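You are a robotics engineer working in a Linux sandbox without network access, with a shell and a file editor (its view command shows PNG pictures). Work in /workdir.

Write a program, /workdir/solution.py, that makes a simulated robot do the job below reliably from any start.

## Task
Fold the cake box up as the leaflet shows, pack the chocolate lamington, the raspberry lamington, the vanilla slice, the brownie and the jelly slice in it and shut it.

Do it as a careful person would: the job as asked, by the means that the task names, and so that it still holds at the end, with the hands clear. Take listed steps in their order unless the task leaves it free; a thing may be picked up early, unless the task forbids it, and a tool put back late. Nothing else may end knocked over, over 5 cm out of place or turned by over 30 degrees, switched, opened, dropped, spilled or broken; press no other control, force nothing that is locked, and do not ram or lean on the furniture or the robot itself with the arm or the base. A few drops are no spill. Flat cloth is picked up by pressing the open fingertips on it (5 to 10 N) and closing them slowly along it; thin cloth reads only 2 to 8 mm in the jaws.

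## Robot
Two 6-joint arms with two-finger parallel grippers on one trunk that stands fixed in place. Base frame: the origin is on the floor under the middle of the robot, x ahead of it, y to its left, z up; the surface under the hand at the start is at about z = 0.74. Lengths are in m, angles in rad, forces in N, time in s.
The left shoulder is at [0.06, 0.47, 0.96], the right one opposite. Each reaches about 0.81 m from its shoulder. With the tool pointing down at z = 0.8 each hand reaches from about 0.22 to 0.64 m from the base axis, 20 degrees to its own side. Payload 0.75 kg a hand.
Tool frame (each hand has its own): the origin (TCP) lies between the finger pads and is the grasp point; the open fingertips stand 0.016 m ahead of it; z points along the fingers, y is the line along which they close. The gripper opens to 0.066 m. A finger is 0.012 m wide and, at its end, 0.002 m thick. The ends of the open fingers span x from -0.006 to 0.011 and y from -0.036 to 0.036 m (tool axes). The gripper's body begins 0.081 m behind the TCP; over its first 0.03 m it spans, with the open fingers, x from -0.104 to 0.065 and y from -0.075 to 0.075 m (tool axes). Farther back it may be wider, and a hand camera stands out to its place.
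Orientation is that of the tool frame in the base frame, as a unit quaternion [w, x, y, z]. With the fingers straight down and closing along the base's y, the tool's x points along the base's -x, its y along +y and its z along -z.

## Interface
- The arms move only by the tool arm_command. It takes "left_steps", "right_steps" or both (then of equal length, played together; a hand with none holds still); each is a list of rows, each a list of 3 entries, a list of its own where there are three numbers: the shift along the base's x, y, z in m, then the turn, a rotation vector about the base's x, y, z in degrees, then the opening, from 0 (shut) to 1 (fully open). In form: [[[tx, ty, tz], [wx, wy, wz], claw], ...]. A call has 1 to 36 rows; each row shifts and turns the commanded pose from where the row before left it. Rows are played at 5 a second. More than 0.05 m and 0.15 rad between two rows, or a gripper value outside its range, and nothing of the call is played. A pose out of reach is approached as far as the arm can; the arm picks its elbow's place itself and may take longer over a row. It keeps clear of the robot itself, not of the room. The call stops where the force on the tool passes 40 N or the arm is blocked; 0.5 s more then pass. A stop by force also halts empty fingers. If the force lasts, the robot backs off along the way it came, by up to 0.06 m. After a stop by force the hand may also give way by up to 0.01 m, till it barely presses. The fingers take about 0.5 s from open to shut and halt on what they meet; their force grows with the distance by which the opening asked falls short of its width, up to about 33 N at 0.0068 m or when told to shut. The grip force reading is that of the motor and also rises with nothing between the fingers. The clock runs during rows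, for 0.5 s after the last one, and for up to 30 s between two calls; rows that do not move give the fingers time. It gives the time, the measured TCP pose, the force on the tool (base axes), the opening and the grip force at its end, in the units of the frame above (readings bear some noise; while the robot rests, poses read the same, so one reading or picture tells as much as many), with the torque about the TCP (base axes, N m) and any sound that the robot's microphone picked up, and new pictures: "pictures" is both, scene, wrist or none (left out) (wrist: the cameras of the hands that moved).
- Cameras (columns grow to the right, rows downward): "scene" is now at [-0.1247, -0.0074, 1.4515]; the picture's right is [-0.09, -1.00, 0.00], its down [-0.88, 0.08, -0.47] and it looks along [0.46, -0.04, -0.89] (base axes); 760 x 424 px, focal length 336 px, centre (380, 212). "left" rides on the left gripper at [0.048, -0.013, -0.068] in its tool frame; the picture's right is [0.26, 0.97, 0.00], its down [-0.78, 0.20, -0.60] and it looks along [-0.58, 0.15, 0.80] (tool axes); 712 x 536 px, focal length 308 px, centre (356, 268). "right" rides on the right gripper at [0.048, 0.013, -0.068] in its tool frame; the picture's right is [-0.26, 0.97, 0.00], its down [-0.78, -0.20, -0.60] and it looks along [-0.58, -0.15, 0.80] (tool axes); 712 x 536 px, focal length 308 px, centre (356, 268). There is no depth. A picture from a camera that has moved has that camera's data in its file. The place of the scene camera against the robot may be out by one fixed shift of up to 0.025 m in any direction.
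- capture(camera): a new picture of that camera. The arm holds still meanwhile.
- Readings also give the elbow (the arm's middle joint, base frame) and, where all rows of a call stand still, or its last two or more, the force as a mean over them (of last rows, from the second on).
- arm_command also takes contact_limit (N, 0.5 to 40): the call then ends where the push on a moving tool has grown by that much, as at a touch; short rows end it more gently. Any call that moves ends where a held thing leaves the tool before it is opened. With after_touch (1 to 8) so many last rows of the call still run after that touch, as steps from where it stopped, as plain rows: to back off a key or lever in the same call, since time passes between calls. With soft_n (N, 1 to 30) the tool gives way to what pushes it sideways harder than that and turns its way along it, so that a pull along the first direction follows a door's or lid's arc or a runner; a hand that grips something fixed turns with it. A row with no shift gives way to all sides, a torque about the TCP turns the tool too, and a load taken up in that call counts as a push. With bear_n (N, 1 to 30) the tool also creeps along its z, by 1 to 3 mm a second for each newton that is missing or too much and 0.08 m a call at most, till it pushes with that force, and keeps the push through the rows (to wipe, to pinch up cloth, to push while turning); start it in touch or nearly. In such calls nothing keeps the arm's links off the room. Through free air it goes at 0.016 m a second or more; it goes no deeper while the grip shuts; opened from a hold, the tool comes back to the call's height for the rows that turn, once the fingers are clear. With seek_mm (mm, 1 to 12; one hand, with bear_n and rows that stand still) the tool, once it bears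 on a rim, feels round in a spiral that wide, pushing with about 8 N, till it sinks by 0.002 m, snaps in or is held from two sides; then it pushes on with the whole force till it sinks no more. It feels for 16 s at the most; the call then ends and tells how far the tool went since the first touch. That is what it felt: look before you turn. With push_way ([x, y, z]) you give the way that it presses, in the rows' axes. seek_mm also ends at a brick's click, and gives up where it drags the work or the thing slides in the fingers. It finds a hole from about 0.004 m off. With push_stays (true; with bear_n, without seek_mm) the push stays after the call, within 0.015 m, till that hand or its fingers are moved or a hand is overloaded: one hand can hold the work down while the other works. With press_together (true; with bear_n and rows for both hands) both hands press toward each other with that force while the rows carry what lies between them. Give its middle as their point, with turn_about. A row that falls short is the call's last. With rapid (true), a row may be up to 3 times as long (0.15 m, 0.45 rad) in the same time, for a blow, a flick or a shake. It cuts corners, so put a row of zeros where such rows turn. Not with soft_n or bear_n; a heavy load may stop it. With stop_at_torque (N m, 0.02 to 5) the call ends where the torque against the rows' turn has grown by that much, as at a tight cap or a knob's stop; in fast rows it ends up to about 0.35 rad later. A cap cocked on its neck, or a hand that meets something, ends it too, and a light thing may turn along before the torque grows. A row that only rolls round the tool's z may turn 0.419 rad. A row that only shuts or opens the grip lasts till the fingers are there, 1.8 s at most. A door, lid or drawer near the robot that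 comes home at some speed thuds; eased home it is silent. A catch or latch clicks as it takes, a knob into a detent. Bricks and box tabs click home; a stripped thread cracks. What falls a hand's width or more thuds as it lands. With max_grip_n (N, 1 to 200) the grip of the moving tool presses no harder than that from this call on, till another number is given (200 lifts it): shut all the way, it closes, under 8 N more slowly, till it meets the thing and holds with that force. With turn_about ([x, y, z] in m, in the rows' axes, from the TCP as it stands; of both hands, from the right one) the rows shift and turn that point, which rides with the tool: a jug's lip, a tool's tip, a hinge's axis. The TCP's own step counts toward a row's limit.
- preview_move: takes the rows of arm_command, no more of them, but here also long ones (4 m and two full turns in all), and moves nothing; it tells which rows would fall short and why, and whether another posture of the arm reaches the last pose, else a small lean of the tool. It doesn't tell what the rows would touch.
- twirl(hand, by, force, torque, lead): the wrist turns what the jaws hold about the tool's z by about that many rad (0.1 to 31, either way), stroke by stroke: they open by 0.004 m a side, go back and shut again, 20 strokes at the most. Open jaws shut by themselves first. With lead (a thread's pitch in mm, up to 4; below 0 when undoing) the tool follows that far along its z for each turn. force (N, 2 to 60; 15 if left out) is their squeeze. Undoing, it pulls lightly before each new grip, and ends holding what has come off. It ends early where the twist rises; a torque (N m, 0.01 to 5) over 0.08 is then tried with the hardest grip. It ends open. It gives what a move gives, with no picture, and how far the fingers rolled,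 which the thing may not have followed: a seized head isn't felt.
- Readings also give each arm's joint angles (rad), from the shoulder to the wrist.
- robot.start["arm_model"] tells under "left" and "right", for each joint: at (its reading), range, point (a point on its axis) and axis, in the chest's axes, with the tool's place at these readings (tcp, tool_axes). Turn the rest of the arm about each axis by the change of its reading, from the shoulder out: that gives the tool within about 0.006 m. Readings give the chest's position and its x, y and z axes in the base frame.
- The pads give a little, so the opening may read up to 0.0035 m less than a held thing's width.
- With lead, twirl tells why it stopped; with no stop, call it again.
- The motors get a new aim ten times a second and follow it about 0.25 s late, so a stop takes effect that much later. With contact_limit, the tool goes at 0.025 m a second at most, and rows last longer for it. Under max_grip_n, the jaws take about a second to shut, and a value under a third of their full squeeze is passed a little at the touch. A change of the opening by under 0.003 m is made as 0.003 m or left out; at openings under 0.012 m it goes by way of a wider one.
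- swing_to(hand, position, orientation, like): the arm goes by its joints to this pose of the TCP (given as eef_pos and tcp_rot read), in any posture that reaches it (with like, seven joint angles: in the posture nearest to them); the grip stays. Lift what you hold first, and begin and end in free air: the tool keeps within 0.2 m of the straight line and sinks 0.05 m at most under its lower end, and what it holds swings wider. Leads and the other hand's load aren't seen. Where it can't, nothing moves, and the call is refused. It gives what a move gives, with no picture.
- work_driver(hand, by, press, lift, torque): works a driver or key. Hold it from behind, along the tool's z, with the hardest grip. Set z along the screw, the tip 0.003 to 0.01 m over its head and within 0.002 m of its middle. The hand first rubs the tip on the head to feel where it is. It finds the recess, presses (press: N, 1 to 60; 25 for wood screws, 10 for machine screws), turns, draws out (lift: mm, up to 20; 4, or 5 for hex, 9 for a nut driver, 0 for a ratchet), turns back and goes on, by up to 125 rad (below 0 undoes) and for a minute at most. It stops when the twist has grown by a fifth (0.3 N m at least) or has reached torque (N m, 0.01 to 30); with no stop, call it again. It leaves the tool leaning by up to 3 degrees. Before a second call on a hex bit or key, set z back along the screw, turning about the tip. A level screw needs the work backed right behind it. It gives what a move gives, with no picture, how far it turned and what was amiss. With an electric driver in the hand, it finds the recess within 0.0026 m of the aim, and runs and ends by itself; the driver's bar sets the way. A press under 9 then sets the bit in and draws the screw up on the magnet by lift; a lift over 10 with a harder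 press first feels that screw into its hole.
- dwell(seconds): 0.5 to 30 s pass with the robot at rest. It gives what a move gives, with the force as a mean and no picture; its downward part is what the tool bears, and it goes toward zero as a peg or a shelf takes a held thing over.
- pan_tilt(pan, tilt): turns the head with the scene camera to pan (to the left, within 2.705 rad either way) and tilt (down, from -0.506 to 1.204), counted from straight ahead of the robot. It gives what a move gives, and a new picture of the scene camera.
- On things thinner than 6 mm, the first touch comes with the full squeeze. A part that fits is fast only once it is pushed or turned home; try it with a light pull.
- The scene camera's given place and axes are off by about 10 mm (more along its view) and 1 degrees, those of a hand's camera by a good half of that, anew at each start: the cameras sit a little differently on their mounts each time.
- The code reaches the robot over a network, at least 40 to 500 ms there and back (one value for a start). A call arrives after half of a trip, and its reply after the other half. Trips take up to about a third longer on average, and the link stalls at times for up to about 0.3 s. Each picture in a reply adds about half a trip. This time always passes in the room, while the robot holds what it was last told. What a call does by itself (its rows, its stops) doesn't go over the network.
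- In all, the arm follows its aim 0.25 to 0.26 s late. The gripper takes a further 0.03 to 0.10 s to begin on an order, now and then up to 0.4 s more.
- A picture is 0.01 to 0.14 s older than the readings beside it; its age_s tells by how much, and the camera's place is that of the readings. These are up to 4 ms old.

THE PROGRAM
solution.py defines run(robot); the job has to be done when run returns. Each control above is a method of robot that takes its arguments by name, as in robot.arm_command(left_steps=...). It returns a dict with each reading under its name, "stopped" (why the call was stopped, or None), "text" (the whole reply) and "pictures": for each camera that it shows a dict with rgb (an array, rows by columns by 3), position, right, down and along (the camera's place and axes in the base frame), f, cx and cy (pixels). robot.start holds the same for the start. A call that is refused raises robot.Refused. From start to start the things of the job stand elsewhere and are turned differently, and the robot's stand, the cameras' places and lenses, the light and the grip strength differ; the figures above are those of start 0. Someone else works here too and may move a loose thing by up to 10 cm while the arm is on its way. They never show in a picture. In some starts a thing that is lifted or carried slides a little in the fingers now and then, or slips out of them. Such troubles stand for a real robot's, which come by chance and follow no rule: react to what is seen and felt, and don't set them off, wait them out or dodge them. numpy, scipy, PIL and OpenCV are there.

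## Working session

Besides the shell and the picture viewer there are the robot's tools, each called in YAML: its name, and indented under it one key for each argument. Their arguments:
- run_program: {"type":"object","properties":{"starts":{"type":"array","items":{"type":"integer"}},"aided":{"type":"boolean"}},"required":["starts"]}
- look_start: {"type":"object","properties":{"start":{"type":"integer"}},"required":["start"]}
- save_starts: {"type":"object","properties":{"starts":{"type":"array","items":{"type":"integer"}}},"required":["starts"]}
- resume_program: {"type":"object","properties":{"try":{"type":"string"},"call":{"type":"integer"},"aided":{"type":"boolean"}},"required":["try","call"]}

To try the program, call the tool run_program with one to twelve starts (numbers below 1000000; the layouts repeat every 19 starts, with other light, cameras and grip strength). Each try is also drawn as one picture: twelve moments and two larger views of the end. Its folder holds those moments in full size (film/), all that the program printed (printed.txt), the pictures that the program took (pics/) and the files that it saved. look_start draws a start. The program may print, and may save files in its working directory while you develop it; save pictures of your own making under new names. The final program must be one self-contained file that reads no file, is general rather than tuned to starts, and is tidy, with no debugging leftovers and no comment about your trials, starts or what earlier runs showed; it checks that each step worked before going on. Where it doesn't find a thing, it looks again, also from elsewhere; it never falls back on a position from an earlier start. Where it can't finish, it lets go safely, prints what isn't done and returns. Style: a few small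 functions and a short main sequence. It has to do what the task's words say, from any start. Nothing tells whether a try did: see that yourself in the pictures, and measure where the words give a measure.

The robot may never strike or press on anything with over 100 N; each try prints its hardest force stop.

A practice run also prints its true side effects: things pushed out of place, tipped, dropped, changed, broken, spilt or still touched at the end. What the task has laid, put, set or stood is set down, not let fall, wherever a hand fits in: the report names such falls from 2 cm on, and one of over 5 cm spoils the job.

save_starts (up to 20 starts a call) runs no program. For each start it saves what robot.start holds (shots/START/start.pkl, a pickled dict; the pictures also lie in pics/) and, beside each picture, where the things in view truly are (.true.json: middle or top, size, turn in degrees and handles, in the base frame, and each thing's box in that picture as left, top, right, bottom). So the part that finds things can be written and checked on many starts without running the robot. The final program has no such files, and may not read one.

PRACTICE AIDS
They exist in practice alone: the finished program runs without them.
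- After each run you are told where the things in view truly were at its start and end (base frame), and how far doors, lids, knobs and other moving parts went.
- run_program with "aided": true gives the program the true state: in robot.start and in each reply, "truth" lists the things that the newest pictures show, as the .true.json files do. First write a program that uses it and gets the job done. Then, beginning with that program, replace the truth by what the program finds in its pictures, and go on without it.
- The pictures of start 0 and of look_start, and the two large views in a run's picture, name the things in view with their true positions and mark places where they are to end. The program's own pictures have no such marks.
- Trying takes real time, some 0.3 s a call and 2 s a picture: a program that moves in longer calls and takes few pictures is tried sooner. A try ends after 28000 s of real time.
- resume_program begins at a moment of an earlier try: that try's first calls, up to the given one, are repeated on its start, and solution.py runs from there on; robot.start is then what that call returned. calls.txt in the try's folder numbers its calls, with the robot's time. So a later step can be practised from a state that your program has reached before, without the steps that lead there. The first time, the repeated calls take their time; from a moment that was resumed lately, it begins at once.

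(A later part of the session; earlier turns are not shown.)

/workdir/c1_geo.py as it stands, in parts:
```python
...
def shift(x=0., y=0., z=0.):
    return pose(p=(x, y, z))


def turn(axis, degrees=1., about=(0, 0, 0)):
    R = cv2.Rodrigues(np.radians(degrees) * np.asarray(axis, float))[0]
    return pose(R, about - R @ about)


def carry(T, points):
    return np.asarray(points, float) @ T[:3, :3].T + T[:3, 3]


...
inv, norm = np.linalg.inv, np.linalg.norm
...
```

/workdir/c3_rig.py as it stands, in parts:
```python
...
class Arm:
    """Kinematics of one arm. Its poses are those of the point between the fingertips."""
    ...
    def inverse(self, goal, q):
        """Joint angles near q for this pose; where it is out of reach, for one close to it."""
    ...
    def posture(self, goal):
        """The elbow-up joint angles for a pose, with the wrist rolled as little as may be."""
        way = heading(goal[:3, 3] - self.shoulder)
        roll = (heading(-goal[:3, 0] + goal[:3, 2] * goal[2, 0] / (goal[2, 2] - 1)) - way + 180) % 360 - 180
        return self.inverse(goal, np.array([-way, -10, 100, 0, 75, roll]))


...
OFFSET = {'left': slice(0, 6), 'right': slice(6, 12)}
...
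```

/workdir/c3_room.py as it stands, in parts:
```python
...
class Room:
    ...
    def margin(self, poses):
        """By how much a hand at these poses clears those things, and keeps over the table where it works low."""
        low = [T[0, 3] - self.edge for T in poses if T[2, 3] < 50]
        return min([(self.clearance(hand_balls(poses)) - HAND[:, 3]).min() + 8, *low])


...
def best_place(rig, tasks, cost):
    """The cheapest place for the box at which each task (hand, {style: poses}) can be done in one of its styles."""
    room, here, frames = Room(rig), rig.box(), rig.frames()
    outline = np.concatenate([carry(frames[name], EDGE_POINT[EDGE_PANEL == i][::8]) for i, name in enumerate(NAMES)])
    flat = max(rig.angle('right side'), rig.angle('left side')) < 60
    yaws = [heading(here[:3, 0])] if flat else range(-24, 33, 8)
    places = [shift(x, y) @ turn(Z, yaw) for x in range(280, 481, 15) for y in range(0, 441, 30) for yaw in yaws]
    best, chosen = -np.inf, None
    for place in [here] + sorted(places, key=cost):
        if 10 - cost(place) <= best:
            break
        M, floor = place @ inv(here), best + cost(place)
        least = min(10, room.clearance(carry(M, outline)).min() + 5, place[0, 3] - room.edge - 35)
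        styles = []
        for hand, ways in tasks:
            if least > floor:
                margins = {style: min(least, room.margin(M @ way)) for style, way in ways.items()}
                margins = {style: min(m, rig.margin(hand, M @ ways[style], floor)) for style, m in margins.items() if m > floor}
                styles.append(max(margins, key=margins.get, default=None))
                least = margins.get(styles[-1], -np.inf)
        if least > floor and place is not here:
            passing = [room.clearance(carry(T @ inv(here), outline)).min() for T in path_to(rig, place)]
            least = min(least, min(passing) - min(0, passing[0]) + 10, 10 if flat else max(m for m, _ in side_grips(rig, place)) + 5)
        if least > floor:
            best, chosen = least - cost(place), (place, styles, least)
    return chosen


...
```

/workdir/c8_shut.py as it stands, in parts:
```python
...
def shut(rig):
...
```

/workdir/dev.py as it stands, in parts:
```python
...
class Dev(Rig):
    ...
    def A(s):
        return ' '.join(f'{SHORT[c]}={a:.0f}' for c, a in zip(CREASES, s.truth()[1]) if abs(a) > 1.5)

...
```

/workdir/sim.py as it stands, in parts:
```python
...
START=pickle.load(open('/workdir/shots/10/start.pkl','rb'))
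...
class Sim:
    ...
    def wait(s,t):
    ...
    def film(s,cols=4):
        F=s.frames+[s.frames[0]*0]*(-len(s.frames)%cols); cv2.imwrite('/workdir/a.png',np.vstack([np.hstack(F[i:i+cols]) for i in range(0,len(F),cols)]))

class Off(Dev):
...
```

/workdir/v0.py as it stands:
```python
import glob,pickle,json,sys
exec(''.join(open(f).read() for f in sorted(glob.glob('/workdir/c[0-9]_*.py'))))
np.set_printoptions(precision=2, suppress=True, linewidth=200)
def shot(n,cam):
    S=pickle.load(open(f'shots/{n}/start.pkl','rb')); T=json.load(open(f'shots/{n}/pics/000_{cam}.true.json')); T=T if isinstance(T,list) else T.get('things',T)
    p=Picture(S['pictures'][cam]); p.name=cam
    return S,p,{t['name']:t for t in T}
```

```bash
cd /workdir && ls runs | tail -5 && ls runs/050_start10 runs/050_start10/film && cat p0.py p1.py
```

```text
046_start10
047_start10
048_start10
049_start10
050_start10
runs/050_start10:
calls.txt
film
film.png
looks.pkl
pics
printed.txt
see_322_left.jpg
see_346_left.jpg
see_357_left.jpg
see_359_left.jpg
see_383_left.jpg
see_384_scene.jpg
solution.py
states.pkl

runs/050_start10/film:
00_764s.png
01_805s.png
02_805s.png
03_848s.png
04_894s.png
05_894s.png
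06_941s.png
07_941s.png
08_992s.png
09_993s.png
10_993s.png
11_993s.png
exec(open('sim.py').read()); exec(open('v0.py').read())
import time
LEVEL=1
def say(*a,level=1,**k):
    if level<=LEVEL: print(*a,**k)
DONE=dict(RS=88,LS=88,RFE=90,LFE=90,FW=90,WT=90,IW=90,RBE=88,LBE=88,BW=26,FL=100,RW=98,LW=98)
def layout(n,box=None,sets=DONE):
    S,p,T=shot(n,'scene')
    class R: start=S
    rig=Rig(R); rig.views=[p]
    # a picture without the hands: paint the robot as table, except next to the leaflet
    p.colour=p.colour.copy(); d=cv2.dilate((p.colour[...,2]<-.6).astype(np.uint8),np.ones((7,7))); d[int(p.project(p.given,np.array([270.,0,0]))[0][1]):]=0
    p.colour=np.dstack([(cv2.inpaint(np.clip(128+60*p.colour[...,i],0,255).astype(np.uint8),d,3,cv2.INPAINT_TELEA)-128.)/60 for i in range(3)])
    p0=shot(n,'scene')[1]
    c=np.mean([1000*np.array(T[k]['centre'][:2])-find(p0,p.given,k,shift(450,-100,10),330)[:2,3] for k in SLOTS],0); rig.x[LOCAL['scene']][:2]=c
    for k in LOOKS: rig.places[k]=find(p0,rig.camera(p),k,shift(450,-100,10*(k!='board')),330)
    b=T['cake box']; rig.x[BOX][[0,1,5]]=box or (*(1000*np.array(b['centre'][:2])),b['yaw'])
    rig.x[ANGLES]=[sets.get(SHORT[c],0) for c in CREASES]; rig.A=lambda:''; rig.look=lambda *a:None
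    return rig
def shove(rig,T): rig.x[BOX][[0,1,5]]=*T[:2,3],heading(T[:3,0])
drag=shove
exec(open('p0.py').read())
for n in map(int,sys.argv[1:]):
    rig=layout(n,(410,320,-8)); t=time.time(); print(n,end=' '); LEVEL=0
    st=arrange(rig,*shutting(rig),cost=nearness(rig)); print(rig.x[BOX][[0,1,5]],st,'%.0fs'%(time.time()-t),end=' ')
    for name in SLOTS:
        for i in range(2):
            target=slot(rig,name); m,h,g,s=best_carry(rig,name,rig.places[name],target)
            if m<=0: target=halfway(rig,name); m,h,g,s=best_carry(rig,name,rig.places[name],target); print('via%d'%target[2,3],end='')
            print(f'{h[0].upper()}{g[0]},{g[1]}({m:.0f})',end=' '); rig.places[name]=target@turn(Z,s)
            if packed(rig,name): break
    print('%.0fs'%(time.time()-t))
```

```bash
cd /workdir && cat sim.py
```

```text
# my own rough model (from measurements) of the arms and the blank, for trying out manoeuvres offline
import glob, pickle, copy, sys, mujoco
exec(''.join(open(f).read() for f in sorted(glob.glob('/workdir/c[0-9]_*.py'))))
RESUME=''
exec(open('/workdir/dev.py').read())
START=pickle.load(open('/workdir/shots/10/start.pkl','rb'))
def fmt(v): return ' '.join(f'{x:.6g}' for x in np.ravel(v))
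def quat(R): return np.roll(Rotation.from_matrix(R).as_quat(),1)
def boxpts(lo,hi): return np.array([[x,y,z] for x in (lo[0],hi[0]) for y in (lo[1],hi[1]) for z in (lo[2],hi[2])],float)
def finger(s,L=75): return np.array([[x,s*y,-.5] for x in (-4.8,4.9) for y in (.4,2.4)]+[[x,s*y,-L] for x in (-4.8-.352*L,4.9+.213*L) for y in (.095*L,2.4+.4*L)])
BODY={'rail':boxpts((-22,-77,-120),(18,77,-92)),'cam':boxpts((32,-26,-105),(60,26,-82)),'d405':boxpts((-110,-22,-140),(-55,22,-98)),'palm':boxpts((-40,-35,-200),(36,35,-112))}
def build(k=1.,pad=4.8,wt=1.15,mass=.06,muf=.8,mut=.5,muc=.4,cakes=()):
    meshes={}; 
    def mesh(n,P): meshes[n]=np.array(P,float)/1000; return n
    def panel(n):
        O=np.array(PANELS[n][3],float); par,pt,way,_=PANELS[n]
        if n=='inner wall': O=np.array(rectangle(-87,87,-205.7,-156.5))
        if n=='base': O=np.array(rectangle(-91.5,91.5,-96.5,96.5))
        P=np.r_[np.c_[O,np.full(len(O),1.5)],np.c_[O,np.full(len(O),-1.5)]]
        area=abs(np.cross(np.c_[O,0*O[:,0]],np.roll(np.c_[O,0*O[:,0]],-1,0))[:,2].sum())/2
        g=f'<geom name="{n}" type="mesh" mesh="{mesh("m"+n,P)}" mass="{mass*area/140000}" friction="{muc}" contype="1" conaffinity="15"/>'
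        if len(O)==4 and n!='lid flap': g=f'<geom name="{n}" type="box" pos="{fmt(P.mean(0)/1000)}" size="{fmt(np.ptp(P,axis=0)/2000)}" mass="{mass*area/140000}" friction="{muc}" contype="1" conaffinity="15"/>'
        if par is None: j='<freejoint name="box"/>'
        else:
            H=flat_hinge(n); L=dict(ear=50,wing=175,flap=156).get(n.split()[-1],183)
            kk=k*.22/15*57.3*L/183*(wt if n=='wall top' else 1)
            j=f'<joint name="{n}" pos="{fmt(H[:3,3]/1000)}" axis="{fmt(-H[:3,1])}" stiffness="{kk}" damping="{kk*.01}" armature="2e-5" frictionloss="{kk*.035}" solimpfriction=".995 .999 .001"/>'
        return f'<body name="{n}">{j}{g}'+''.join(panel(c) for c in NAMES if PANELS[c][0]==n)+'</body>'
    arms='';act='';eq=''
    kp=[43,265,227,10.4,37.1,10.4];da=[5.76,20,18.5,1.41,4.8,.6];fl=[.15,2.6,1.3,.05,.1,.03];ar=[.1,.395,.383,.02,.05,.01]
    for h in ('left','right'):
        a=Arm(START,h); s=''
        for i in range(6):
            s+=f'<body name="{h}{i}" gravcomp="1"><inertial pos="{fmt(a.points[i]/1000)}" mass=".3" diaginertia="1e-3 1e-3 1e-3"/><joint name="{h}{i}" pos="{fmt(a.points[i]/1000)}" axis="{fmt(a.axes[i])}" ref="{np.radians(a.at[i])}" range="{fmt(np.radians(a.range[i]))}" damping="{da[i]}" frictionloss="{fl[i]}" armature="{ar[i]}" solimpfriction=".99 .999 .001"/>'
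            if i in(1,2): s+=f'<geom name="{h} link{i}" type="capsule" size=".03" fromto="{fmt(a.points[i]/1000)} {fmt(a.points[[0,2,4][i]]/1000)}" contype="{2 if h=="left" else 8}" conaffinity="{8 if h=="left" else 0}"/>'
            act+=f'<position name="{h}{i}" joint="{h}{i}" kp="{kp[i]}"/>'
        s+=f'<body name="{h}" gravcomp="1" pos="{fmt(a.home[:3,3]/1000)}" quat="{fmt(quat(a.home[:3,:3]))}">'
        for n,P in BODY.items(): s+=f'<geom name="{h} {n}" type="mesh" mesh="{mesh(n,P)}" mass=".05" contype="{2 if h=="left" else 8}" conaffinity="{8 if h=="left" else 0}" friction=".5"/>'
        for sg in(1,-1):
            s+=f'<body gravcomp="1"><joint name="{h}f{sg}" type="slide" axis="0 {sg} 0" range="-.001 .033" armature=".24" damping="60"/><geom name="{h} f{sg:+d}" type="mesh" mesh="{mesh(f"f{sg}",finger(sg))}" mass=".03" friction="{muf} .003" condim="4" contype="{2 if h=="left" else 8}" conaffinity="{8 if h=="left" else 0}"/><geom name="{h} f{sg:+d}p" type="box" size="{pad/1000} .0012 .002" pos="0 {sg*.0012} -.002" mass=".001" friction="{muf}" contype="{2 if h=="left" else 8}" conaffinity="0"/></body>'
            act+=f'<position name="{h}f{sg}" joint="{h}f{sg}" kp="9700" forcerange="-33 33"/>'
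        eq+=f'<joint joint1="{h}f1" joint2="{h}f-1" solref=".004 1" solimp=".99 .999 .001"/>'
        arms+=s+'</body>'*7
    ck=''.join(f'<body pos="{c[0]/1000} {c[1]/1000} .018"><freejoint/><geom name="cake{i}" type="mesh" mesh="{mesh("cake",boxpts((-22,-22,-14),(22,22,14)))}" mass=".03" contype="1" conaffinity="15"/></body>' for i,c in enumerate(cakes))
    b=panel('base')
    xml=f'''<mujoco><compiler angle="radian"/><option timestep=".002" integrator="implicitfast" cone="elliptic" impratio="20" noslip_iterations="3"/><default><geom solref=".005 1" solimp=".97 .995 .0005"/></default>
    <asset>{''.join(f'<mesh name="{n}" vertex="{fmt(P)}"/>' for n,P in meshes.items())}</asset><worldbody><geom name="table" type="plane" size="2 2 .1" friction="{mut}" contype="4" conaffinity="11"/>{b}{arms}{ck}</worldbody><equality>{eq}</equality><actuator>{act}</actuator></mujoco>'''
    return mujoco.MjModel.from_xml_string(xml)

class Sim:
    Refused=ValueError
    def __init__(s,box=(400,330,0),sets={},**k):
        s.m=m=build(**k); s.d=d=mujoco.MjData(m); s.arm={h:Arm(START,h) for h in OFFSET}
        s.cq=np.array([m.joint(c).qposadr[0] for c in CREASES]); s.q={h:np.array([m.joint(f'{h}{i}').qposadr[0] for i in range(6)]) for h in OFFSET}
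        s.u={h:m.actuator(h+'0').id for h in OFFSET}; s.set=np.array([sets.get(SHORT[c],0.) for c in CREASES],float)
        d.qpos[:7]=[box[0]/1000,box[1]/1000,.0015,*quat(turn(Z,box[2])[:3,:3])]; d.qpos[s.cq]=np.radians(s.set); s.cj=np.array([m.joint(c).id for c in CREASES]); s.k0=m.jnt_stiffness[s.cj].copy()
        s.reach=15+np.maximum(0,s.set)*.75; s.set=s.set-.11*s.reach*(s.set>5)
        s.cmd={};s.open={};s.qc={};s.frames=[];s.locked=False;s.peak={}
        for h,p in(('left',(350,350,280)),('right',(350,-150,250))):
            T=shift(*p)@DOWN; q=s.arm[h].posture(T); s.qc[h]=q; d.qpos[s.q[h]]=d.ctrl[s.u[h]:s.u[h]+6]=np.radians(q); s.cmd[h]=T@inv(TIPS); s.open[h]=66.
            d.ctrl[s.u[h]+6:s.u[h]+8]=d.qpos[s.q[h][-1]+1:s.q[h][-1]+3]=.033
        s.wait(.3); s.start={**START,**s.reply()}
    def wait(s,t):
        for _ in range(int(round(t/.02))):
            a=np.degrees(s.d.qpos[s.cq]); e=a-s.set
            s.set=np.maximum(s.set,np.where(a>15,.52*(a-15),-99)); s.reach=np.maximum(s.reach,a-s.set); s.set=np.minimum(s.set,a+s.reach); s.set+=.02*np.where(abs(e)>12,e,0)/160
            s.m.jnt_stiffness[s.cj]=s.k0*15/s.reach
            s.m.qpos_spring[s.cq]=np.radians(s.set)
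            if not s.locked and abs(a[6:9]-90).max()<12 and abs(a[6:9].sum()-270)<6: s.locked=True; print('  CLICK')
            if s.locked: s.m.qpos_spring[s.cq[6:9]]=np.pi/2; s.m.jnt_stiffness[[s.m.joint(c).id for c in CREASES[6:9]]]=5
            mujoco.mj_step(s.m,s.d,10)
    def tool(s,h): return pose(s.d.body(h).xmat.reshape(3,3),1000*s.d.body(h).xpos)
    def wrench(s,h):
        T,J=s.arm[h].forward(np.degrees(s.d.qpos[s.q[h]])); J=np.r_[np.degrees(J[:3])/1000,J[3:]]
        w=-np.linalg.solve(J@J.T+1e-5*np.eye(6),J@s.d.actuator_force[s.u[h]:s.u[h]+6]); return w[:3],w[3:]+np.cross(T[:3,:3]@TIPS[:3,3]/1000,w[:3])
    def reply(s,stopped=None,text=''):
        r=dict(stopped=stopped,text=text+(stopped or ''),time_s=s.d.time)
        for h in OFFSET:
            T=s.tool(h)@inv(TIPS); q=np.zeros(7); q[Arm.JOINTS]=s.d.qpos[s.q[h]]; f,t=s.wrench(h)
            r.update({h+'_eef_pos':T[:3,3]/1000+TABLE_Z*Z,h+'_tcp_rot':quat(T[:3,:3]),h+'_force':f,h+'_wrist_torque':t,h+'_joint angles':q,
                      h+'_width':max(0,s.d.qpos[s.q[h][-1]+1:s.q[h][-1]+3].sum()),h+'_grasp_force':abs(s.d.actuator_force[s.u[h]+6])})
        B=s.d.body('base'); R=B.xmat.reshape(3,3)
        r['truth']=[dict(name='cake box',centre=B.xpos+[0,0,.74],yaw=heading(R[:,0]))]+[dict(name='cake box '+c,now=a) for c,a in zip(CREASES,np.degrees(s.d.qpos[s.cq]))]
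        return r
    def dwell(s,seconds): s.calls+=1; s.wait(seconds); return s.reply()
    def arm_command(s,left_steps=None,right_steps=None,max_grip_n=None,**k):
        st={h:r for h,r in(('left',left_steps),('right',right_steps)) if r}; stopped=None; text=''; s.calls+=1
        for h in st:
            if max_grip_n: g=min(33,max_grip_n); s.m.actuator_forcerange[s.u[h]+6:s.u[h]+8]=-g,33
        for i in range(len(next(iter(st.values())))):
            q0={h:s.qc[h] for h in st}; o0=dict(s.open)
            for h,r in st.items():
                s.cmd[h]=nudge(s.cmd[h],np.r_[1000*np.array(r[i][0]),r[i][1]]); s.open[h]=66*r[i][2]; a=s.arm[h]
                s.qc[h]=np.clip(a.inverse(s.cmd[h]@TIPS,s.qc[h]),*a.range.T); e=gap(a.forward(s.qc[h])[0],s.cmd[h]@TIPS)
                if norm(e[:3])>4 or norm(e[3:])>4: text=f'{h} hand out of reach {e}'
            for j in range(1,6):
                for h in st:
                    s.d.ctrl[s.u[h]:s.u[h]+6]=np.radians(q0[h]+(s.qc[h]-q0[h])*j/5); o=o0[h]+(s.open[h]-o0[h])*j/5
                    s.d.ctrl[s.u[h]+6:s.u[h]+8]=(o if o>.1 else -7)/2000
                s.wait(.04)
            s.note()
            if s.every and (i%s.every==s.every-1): s.shot()
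            if any(max([f for n,f in s.contacts(True) if h in n],default=0)>45 and norm(s.wrench(h)[0])>40 for h in st): stopped='force stop'; break
        if stopped or text:
            for h in st: s.qc[h]=np.degrees(s.d.qpos[s.q[h]]); s.d.ctrl[s.u[h]:s.u[h]+6]=s.d.qpos[s.q[h]]; s.cmd[h]=s.tool(h)@inv(TIPS)
        s.wait(.9); return s.reply(stopped,text)
    every=0; calls=0
    def contacts(s,raw=False):
        out={}; f=np.zeros(6)
        for i,c in enumerate(s.d.contact):
            n=sorted((SHORT.get(s.m.geom(g).name,s.m.geom(g).name.replace('1p','1')) for g in c.geom),key=lambda n:not n.startswith(('left','right')))
            mujoco.mj_contactForce(s.m,s.d,i,f); out['/'.join(n)]=out.get('/'.join(n),0)+f[0]
        out=[(n,f) for n,f in out.items() if f>.7 and not('table' in n and not n.startswith(('left','right')))]
        return out if raw else ' '.join(f'{n.replace("left ","L").replace("right ","R")}:{f:.0f}' for n,f in out)
    def note(s):
        for n,f in s.contacts(True):
            if n.startswith(('left','right')) and ' f' not in n.split('/')[0]: s.peak[n]=max(s.peak.get(n,(0,0)),(round(f),s.calls))
    hide=(); view=(90,0); centre=None; zoom=1.5; size=(300,240)
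    def shot(s,label='',view=None):
        az,el=view or s.view; R=(turn(Z,az)@turn(X,90-el))[:3,:3]; W,H=s.size; im=np.full((H,W,3),255,np.uint8); faces=[]
        c=np.array(s.centre if s.centre is not None else 1000*s.d.body('base').xpos+40*Z)
        px=lambda P:np.round(16*(((P-c)@R)[:,:2]*[s.zoom,-s.zoom]+[W/2,H/2])).astype(np.int32)
        for g in range(s.m.ngeom):
            n=s.m.geom(g).name; i=s.m.geom_dataid[g]
            if i<0 and n not in PANELS or n in s.hide: continue
            V=boxpts(-s.m.geom_size[g],s.m.geom_size[g]) if i<0 else s.m.mesh_vert[s.m.mesh_vertadr[i]:][:s.m.mesh_vertnum[i]]; V=1000*(V@s.d.geom_xmat[g].reshape(3,3).T+s.d.geom_xpos[g])
            col=(60,130,200) if n in PANELS else (200,80,60) if n.startswith('left') else (60,160,60) if n.startswith('right') else (150,100,250)
            if n in PANELS and 'ear' in n: col=(40,40,230)
            faces.append((((V-c)@R)[:,2].mean(),cv2.convexHull(px(V)),col))
        for _,P,col in sorted(faces,key=lambda f:f[0]):
            o=im.copy(); cv2.fillConvexPoly(o,P,col,cv2.LINE_AA,4); im=cv2.addWeighted(o,.25,im,.75,0); cv2.polylines(im,[P],True,col,1,cv2.LINE_AA,4)
        if el==0: y=int(H/2+c[2]*s.zoom); cv2.line(im,(0,y),(W,y),(0,0,0))
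        cv2.putText(im,f'{len(s.frames)} {label}',(2,12),0,.4,(0,0,0)); cv2.rectangle(im,(0,0),(W,H),(0,0,0)); s.frames.append(im)
    def film(s,cols=4):
        F=s.frames+[s.frames[0]*0]*(-len(s.frames)%cols); cv2.imwrite('/workdir/a.png',np.vstack([np.hstack(F[i:i+cols]) for i in range(0,len(F),cols)]))

class Off(Dev):
    noise=0.; rng=np.random.default_rng(0); shots=False
    def __init__(s,sim): s.sim=sim; super().__init__(sim); s.look('left')
    def snap(s): pass
    def look(s,camera='left',*a,**k):
        s.spy.take(s.sim.reply()); b,a=s.truth(); n=s.noise*s.rng.normal(size=17)
        s.x[BOX][[0,1,5]]=b[[0,1,3]]+n[:3]*[1,1,.5]; s.x[ANGLES]=a+1.5*n[3:]
    def st(s,*a,**k):
        if s.shots: s.sim.shot(str(s.spy.n))
        return super().st(*a,**k)[:-1]+' | '+s.sim.contacts()+')'
```

View /workdir/runs/050_start10/film/11_993s.png

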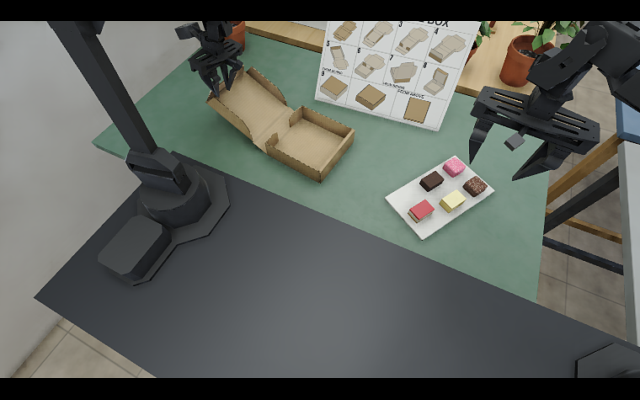

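```bash
cd /workdir && tail -30 runs/050_start10/printed.txt | cut -c1-220; cat f.sh; cat t8.py; nproc; free -g
```

```text
01:25:26
20.522755182340113 1 20
curl  [326](-1,315,89 w66 g0 F-4,-1,2 b2,-1,-1 y1 RS=89 LS=91 RFE=90 LFE=90 RBE=83 LBE=87 FW=90 WT=78 IW=101 BW=26 RW=91) [327](-1,328,27 w66 g0 F-4,-3,1 b1,1,17 y1 RS=89 LS=91 RFE=90 LFE=90 RBE=83 LBE=87 FW=90 WT=78 IW=
shove  [354](125,-26,32 w2 g33 F-6,3,2 b33,-5,0 y-11 RS=89 LS=91 RFE=90 LFE=90 RBE=83 LBE=87 FW=90 WT=78 IW=101 BW=26 FL=98 RW=91)[-1.8 -2.2 -0.  -0.   0.   0.5] RS=89 LS=91 RFE=90 LFE=90 RBE=83 LBE=87 FW=90 WT=78 IW=101
17.146829339336705 1 20
curl  [363](-91,242,55 w66 g0 F-1,-1,-2 b-2,3,-1 y0 RS=89 LS=91 RFE=90 LFE=90 RBE=83 LBE=87 FW=90 WT=78 IW=101 BW=26 FL=98 RW=91) [364](-87,252,23 w66 g0 F-1,-2,3 b-2,4,12 y0 RS=89 LS=91 RFE=90 LFE=90 RBE=83 LBE=86 FW=90
real 154 calls 384
sed 's/ \[/\n[/g' | sed -E "s/(${1:-LBE})=-?[0-9]+ ?//g" | grep -v '^ *$' | cut -c1-200
exec(open('sim.py').read())
LEVEL=1
DONE=dict(RS=88,LS=88,RFE=90,LFE=90,FW=90,WT=90,IW=90,RBE=77,LBE=71)
def short(s):
    import re
    return re.sub(r'(RS|LS|RFE|LFE|FW|WT|IW)=-?\d+ ?','',s)
if sys.argv[1]=='tip':
  for mut in (.35,.5):
    sim=Sim((385,320,0),DONE,pad=3.5,mut=mut); rig=Off(sim)
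    tip_over(rig,'back wall'); print(sim.peak)
elif sys.argv[1]=='ear':
    sim=Sim((385,320,0),dict(DONE,RBE=0,LBE=0),pad=3.5); rig=Off(sim)
    fold_ear(rig,'right back ear'); fold_ear(rig,'left back ear'); rig.look(); tip_over(rig,'back wall'); print(sim.peak)
else:
    sim=Sim(eval(sys.argv[2]),dict(DONE,RBE=90,LBE=90,BW=40),pad=3.5); sim.wait(2); rig=Off(sim); rig.shots=True
    F=rig.box()@flat_hinge(sys.argv[1]); sim.view=(heading(F[:3,0]),0); sim.zoom=2.4; sim.centre=F[:3,3]+40*Z; sim.size=(380,240); sim.hide=NAMES[:10]
    fold_flap(rig,sys.argv[1]); print(sim.peak); sim.film()
2
               total        used        free      shared  buff/cache   available
Mem:               3           0           3           0           0           3
Swap:              0           0           0
```

```bash
cd /workdir && python3 - <<'E'
s=open('c3_room.py').read()
s=s.replace("M, floor = place @ inv(here), best + cost(place)\n","M, floor = place @ inv(here), max(best + cost(place), (best + cost(place)) / 10)\n")
s=s.replace("best, chosen = least - cost(place), (place, styles, least)","best, chosen = min(least, 10 * least) - cost(place), (place, styles, least)")
open('c3_room.py','w').write(s)
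E
cat > t10.py <<'E'
exec(open('sim.py').read())
LEVEL=1
DONE=dict(RS=88,LS=88,RFE=90,LFE=90,FW=90,WT=90,IW=90,RBE=90,LBE=90,BW=40,FL=108,RW=106,LW=106)
box=eval(sys.argv[1]); B=shift(*box[:2])@turn(Z,box[2])
sim=Sim(box,DONE,pad=3.5,cakes=[carry(B,(*xy,0))[:2] for xy in SLOTS.values()]); sim.wait(2); rig=Off(sim); rig.shots=True; rig.ceiling=190
sim.view=(90+box[2],0); sim.zoom=1.; sim.centre=B[:3,3]+110*Z+60*Y; sim.size=(380,280)
def arrange(rig,*tasks,**k):
    out=[]
    for h,ways in tasks:
        m={k:rig.margin(h,v) for k,v in ways.items()}; print(h,m); out.append(max(m,key=m.get))
    return out
print(rig.A())
shut(rig); print(sim.peak); sim.film()
E
python3 t10.py '(380,130,8)' | sh f.sh 'RS|LS|RFE|LFE|FW|WT|IW|RBE|LBE'
```

```text
  CLICK
BW=32 FL=108 RW=106 LW=106
left {1: np.float64(26.979418070928958), -1: np.float64(-39.64376841823207)}
right {20: np.float64(-136.6697820720681), 32: np.float64(-124.58381842813336), 44: np.float64(-115.94293003142101)}
[3] right hand out of reach
[ -3.2  -3.9  -3.2 -10.6  69.1 -74.5]
[4] right hand out of reach
[-91.8  42.3  29.8  13.9  22.4  11.2]
[5] right hand out of reach
[-128.3   15.9  -84.1   33.2   12.1   15.6]
[6] right hand out of reach
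[-136.7    4.5 -124.3   29.9   14.9   14.5]
hold 
[7](38,-74,156 w0 g14 F1,1,0 b0,-0,-0 y0 BW=24 FL=108 RW=106 LW=106 | )
[10](2,225,174 w0 g14 F4,0,-7 b1,-7,-0 y-0 BW=52 LID=4 FL=108 RW=106 LW=106 | Lf-1/LID:1)
[11](5,109,213 w0 g14 F-9,10,0 b1,-8,-0 y-1 BW=79 LID=11 FL=108 RW=106 LW=106 | WT/LFE:1 Lf-1/LID:1)
[12](36,66,206 w0 g14 F-8,21,6 b3,-8,-0 y-1 BW=90 LID=12 FL=108 RW=106 LW=106 | WT/RFE:1 WT/LFE:1 Lf-1/LID:1 Lrail/Rd405:10)
[13](70,27,183 w0 g14 F-9,28,19 b9,-9,-0 y-4 BW=91 LID=24 FL=108 RW=106 LW=106 | WT/RFE:1 BW/RBE:1 WT/LFE:2 BW/LBE:1 Lf+1/LID:2 Lrail/Rd405:22) 
[15] right hand out of reach
[ 0.9  1.2  5.6  0.8 -0.6  0. ]
[16] right hand out of reach
[-141.1 -105.5  -12.1   -3.   -11.3   70.8]
[16](-1,-23,157 w0 g14 F-3,5,3 b-35,-82,-0 y-10 BW=89 LID=22 FL=108 RW=106 LW=106 | WT/LFE:2 Lf-1/LID:1)
[17](2,-36,136 w0 g14 F-9,16,3 b-35,-82,-0 y-10 BW=91 LID=30 FL=108 RW=106 LW=106 | WT/RFE:1 BW/RBE:1 WT/LFE:3 BW/LBE:1 Lf+1/LID:2)
[18](2,-48,117 w0 g14 F-9,15,5 b-35,-82,-0 y-10 BW=91 LID=43 FL=108 RW=106 LW=106 | WT/RFE:1 WT/LFE:3 Lf+1/LID:2)
[19](1,-56,102 w0 g14 F-9,14,5 b-35,-82,-0 y-10 BW=91 LID=55 FL=108 RW=106 LW=106 | WT/RFE:1 WT/LFE:3 Lf+1/LID:3)
[20](-0,-61,92 w0 g14 F-8,14,6 b-35,-82,-0 y-10 BW=91 LID=63 FL=108 RW=106 LW=106 | WT/RFE:1 WT/LFE:2 Lf+1/LID:3)
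[21](-1,-64,81 w0 g14 F-6,10,6 b-35,-82,-0 y-10 BW=91 LID=71 FL=108 RW=106 LW=106 | WT/RFE:1 WT/LFE:2 Lf+1/LID:3)
[22](-1,-67,70 w0 g14 F-2,3,8 b-35,-82,-0 y-10 BW=91 LID=79 FL=108 RW=106 LW=106 | base/cake3:1 WT/RFE:1 RBE/RW:1 WT/LFE:2 LBE/LW:1 Lf+1/LID:3 RW/cake3:1)
[23](-2,-68,67 w0 g14 F-2,2,15 b-35,-82,-0 y-10 BW=91 LID=81 FL=108 RW=118 LW=104 | base/cake3:11 base/cake4:1 BW/RBE:4 RBE/RW:2 WT/LFE:1 BW/LBE:3 LBE/LW:1 Lf+1/LID:15 Lf-1/LID:1 RW/cake3:10)
[25](-1,-68,67 w0 g14 F-2,2,15 b-35,-82,-0 y-10 BW=91 LID=81 FL=108 RW=119 LW=104 | base/cake3:13 WT/RFE:1 BW/RBE:3 RBE/RW:3 WT/LFE:1 BW/LBE:2 LBE/LW:1 Lf+1/LID:17 Lf-1/LID:1 RW/cake3:13)
[26](0,-66,85 w0 g14 F-0,1,-4 b-35,-83,-0 y-11 BW=91 LID=69 FL=108 RW=109 LW=104 | WT/RFE:1 WT/LFE:1 Lf+1/LID:2)
[27](4,-63,207 w0 g14 F1,-1,-5 b-34,-90,-0 y-12 BW=67 LID=52 FL=108 RW=108 LW=104 | WT/RFE:2 WT/LFE:1){'left rail/right d405': (25, 15), 'right link2/left palm': (3, 16)}
```

```bash
cd /workdir && python3 - <<'E'
exec(open('sim.py').read())
for h in OFFSET:
    a=Arm(START,h); print(h,a.at,'\n',np.round(a.axes,2).tolist(),'\n',a.range.tolist())
E
```

```text
left [33.7  7.5 84.3  0.1 89.1 33.5] 
 [[0.0, 0.0, -1.0], [0.56, 0.83, 0.0], [0.56, 0.83, 0.0], [-0.83, 0.55, 0.03], [0.56, 0.83, -0.0], [0.01, -0.01, 1.0]] 
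 [[-175.00021824019274, 175.00021824019274], [-103.99986122537625, 69.99997270451807], [2.000195662801704, 178.00022525549772], [-175.00021824019274, 175.00021824019274], [-105.00024553567467, 125.99972168501448], [-175.00021824019274, 175.00021824019274]]
right [60.5 15.5 69.7  0.  95.7 60.3] 
 [[0.0, 0.0, 1.0], [-0.87, 0.49, 0.0], [-0.87, 0.49, 0.0], [0.49, 0.87, 0.08], [-0.87, 0.49, 0.0], [-0.01, -0.01, -1.0]] 
 [[-175.00021824019274, 175.00021824019274], [-103.99986122537625, 69.99997270451807], [2.000195662801704, 178.00022525549772], [-175.00021824019274, 175.00021824019274], [-105.00024553567467, 125.99972168501448], [-175.00021824019274, 175.00021824019274]]
```

```bash
cd /workdir && python3 - <<'E'
s=open('c3_rig.py').read()
s=s.replace("return self.inverse(goal, np.array([-way, -10, 100, 0, 75, roll]))","return self.inverse(goal, np.array([way * self.axes[0, 2], -10, 100, 0, 75, -roll * self.axes[0, 2]]))")
open('c3_rig.py','w').write(s)
E
python3 t10.py '(380,130,8)' | sh f.sh 'RS|LS|RFE|LFE|FW|WT|IW|RBE|LBE'; python3 p1.py 0 1 3 8 10 13 15
```

```text
  CLICK
BW=32 FL=108 RW=106 LW=106
left {1: np.float64(26.979418070928958), -1: np.float64(-39.64376841823207)}
right {20: np.float64(21.39422528241608), 32: np.float64(19.473364892313285), 44: np.float64(14.200053497352823)}
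hold 
[9](-91,-45,36 w3 g33 F0,0,5 b-0,0,-0 y-0 BW=26 FL=108 RW=106 LW=106 | Rf+1/LS:33 Rf-1/LS:33)
[15](0,209,177 w0 g14 F4,0,-7 b0,-0,-0 y-0 BW=57 LID=6 FL=108 RW=106 LW=106 | WT/RFE:1 Rf+1/LS:33 Rf-1/LS:33)
[16](3,94,214 w0 g14 F-9,10,-1 b1,-1,-0 y-1 BW=83 LID=12 FL=108 RW=106 LW=106 | WT/RFE:1 Rf+1/LS:33 Rf-1/LS:33 Lf-1/LID:1)
[17](15,44,210 w0 g12 F-12,21,10 b10,-10,-0 y-4 BW=89 LID=18 FL=106 RW=106 LW=112 | Rf+1/LS:34 Rf-1/LS:32 Lf-1/LID:13 Rd405/FL:8 Rd405/LW:3)
[18](48,30,184 w0 g14 F-18,34,25 b36,-31,-0 y-10 BW=46 LID=72 FL=56 RW=107 LW=109 | base/RFE:6 base/RBE:6 RBE/RW:32 Rf+1/LS:33 Rf-1/LS:33 LBE/LW:5 Lf+1/LID:14 Lf-1/LID:16 Rd405/FL:18)
[21](18,-27,164 w0 g14 F0,3,6 b22,-41,-0 y-10 BW=67 LID=67 FL=81 RW=121 LW=120 | RBE/RW:4 LBE/LW:4 Lf+1/LID:3)
[22](12,-46,140 w0 g14 F-7,14,5 b22,-41,-0 y-10 BW=72 LID=73 FL=81 RW=137 LW=136 | base/RFE:2 base/LFE:2 RBE/RW:5 LBE/LW:5 Lf+1/LID:4)
[23](10,-59,121 w0 g14 F-7,14,6 b22,-41,-0 y-10 BW=74 LID=80 FL=81 RW=148 LW=147 | base/RFE:3 RBE/RW:5 LBE/LW:3 Lf+1/LID:4)
[24](8,-67,105 w0 g14 F-7,14,6 b22,-41,-0 y-10 BW=74 LID=86 FL=81 RW=154 LW=154 | base/RFE:2 base/LFE:2 RBE/RW:5 LBE/LW:5 Lf+1/LID:4)
[25](8,-70,95 w0 g14 F-7,14,7 b22,-41,-0 y-10 BW=75 LID=89 FL=81 RW=159 LW=159 | base/RFE:3 base/LFE:3 RBE/RW:5 LBE/LW:5 Lf+1/LID:4)
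[26](7,-73,85 w0 g14 F-7,14,7 b22,-41,-0 y-10 BW=75 LID=93 FL=81 RW=165 LW=164 | base/RFE:4 base/LFE:4 RBE/RW:6 LBE/LW:6 Lf+1/LID:5)
[27](7,-75,74 w0 g14 F-6,12,8 b22,-41,-0 y-10 BW=75 LID=97 FL=81 RW=171 LW=170 | base/RFE:4 base/LFE:4 RBE/RW:6 LBE/LW:6 Lf+1/LID:5)
[28](6,-76,64 w0 g14 F-3,6,9 b22,-41,-0 y-10 BW=75 LID=101 FL=81 RW=176 LW=176 | base/RFE:5 base/LFE:5 LID/RBE:1 RBE/RW:7 LBE/LW:7 Lf+1/LID:4 Lf-1/LID:1)
[31](6,-78,60 w0 g14 F1,-0,14 b22,-41,-0 y-10 BW=77 LID=102 FL=81 RW=177 LW=177 | base/RFE:2 base/LFE:2 LID/RBE:19 RBE/RW:7 LID/LBE:19 LBE/LW:7 Lf+1/LID:3 Lf-1/LID:5)
[32](9,-89,82 w0 g14 F-1,2,-2 b24,-48,-0 y-9 BW=81 LID=89 FL=85 RW=166 LW=166 | base/RFE:2 base/LFE:1 RBE/RW:4 LBE/LW:4 Lf+1/LID:3)
[33](9,-103,210 w0 g14 F-4,7,-5 b23,-66,-0 y-7 BW=45 LID=52 FL=87 RW=117 LW=117 | WT/RFE:2 WT/LFE:2){'right d405/LW': (10, 17), 'right d405/FL': (20, 18)}
0 [340. 180.   8.] [1, 44] 1s L270,0(6) L180,24(5) L270,0(6) L180,24(3) R270,30(5) 4s
1 [385. 240.   8.] [1, 44] 2s L270,35(4) via10R270,35(4) L270,-12(6) L270,12(6) L180,35(2) L270,0(6) 11s
3 [370.  60.  -8.] [1, 20] 1s R90,24(5) R90,30(5) R270,0(6) R270,-12(6) R270,0(6) 4s
8 [370. 120.  -8.] [1, 20] 2s L270,0(6) L270,-12(6) R90,24(5) R90,30(5) R270,-12(6) 4s
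10 [385. 180. -24.] [1, 32] 2s via10R270,0(6) L270,0(6) via10R270,0(6) L270,0(6) L270,30(5) L270,24(5) L270,0(6) 15s
13 [340. 240.   8.] [1, 44] 1s via10R0,12(5) L270,0(6) L270,35(2) L270,24(5) L270,12(6) L270,0(6) 9s
15 [370.  60.  -8.] [1, 20] 1s R180,24(5) R180,30(5) R270,0(6) R270,-12(6) R270,0(6) 4s
```

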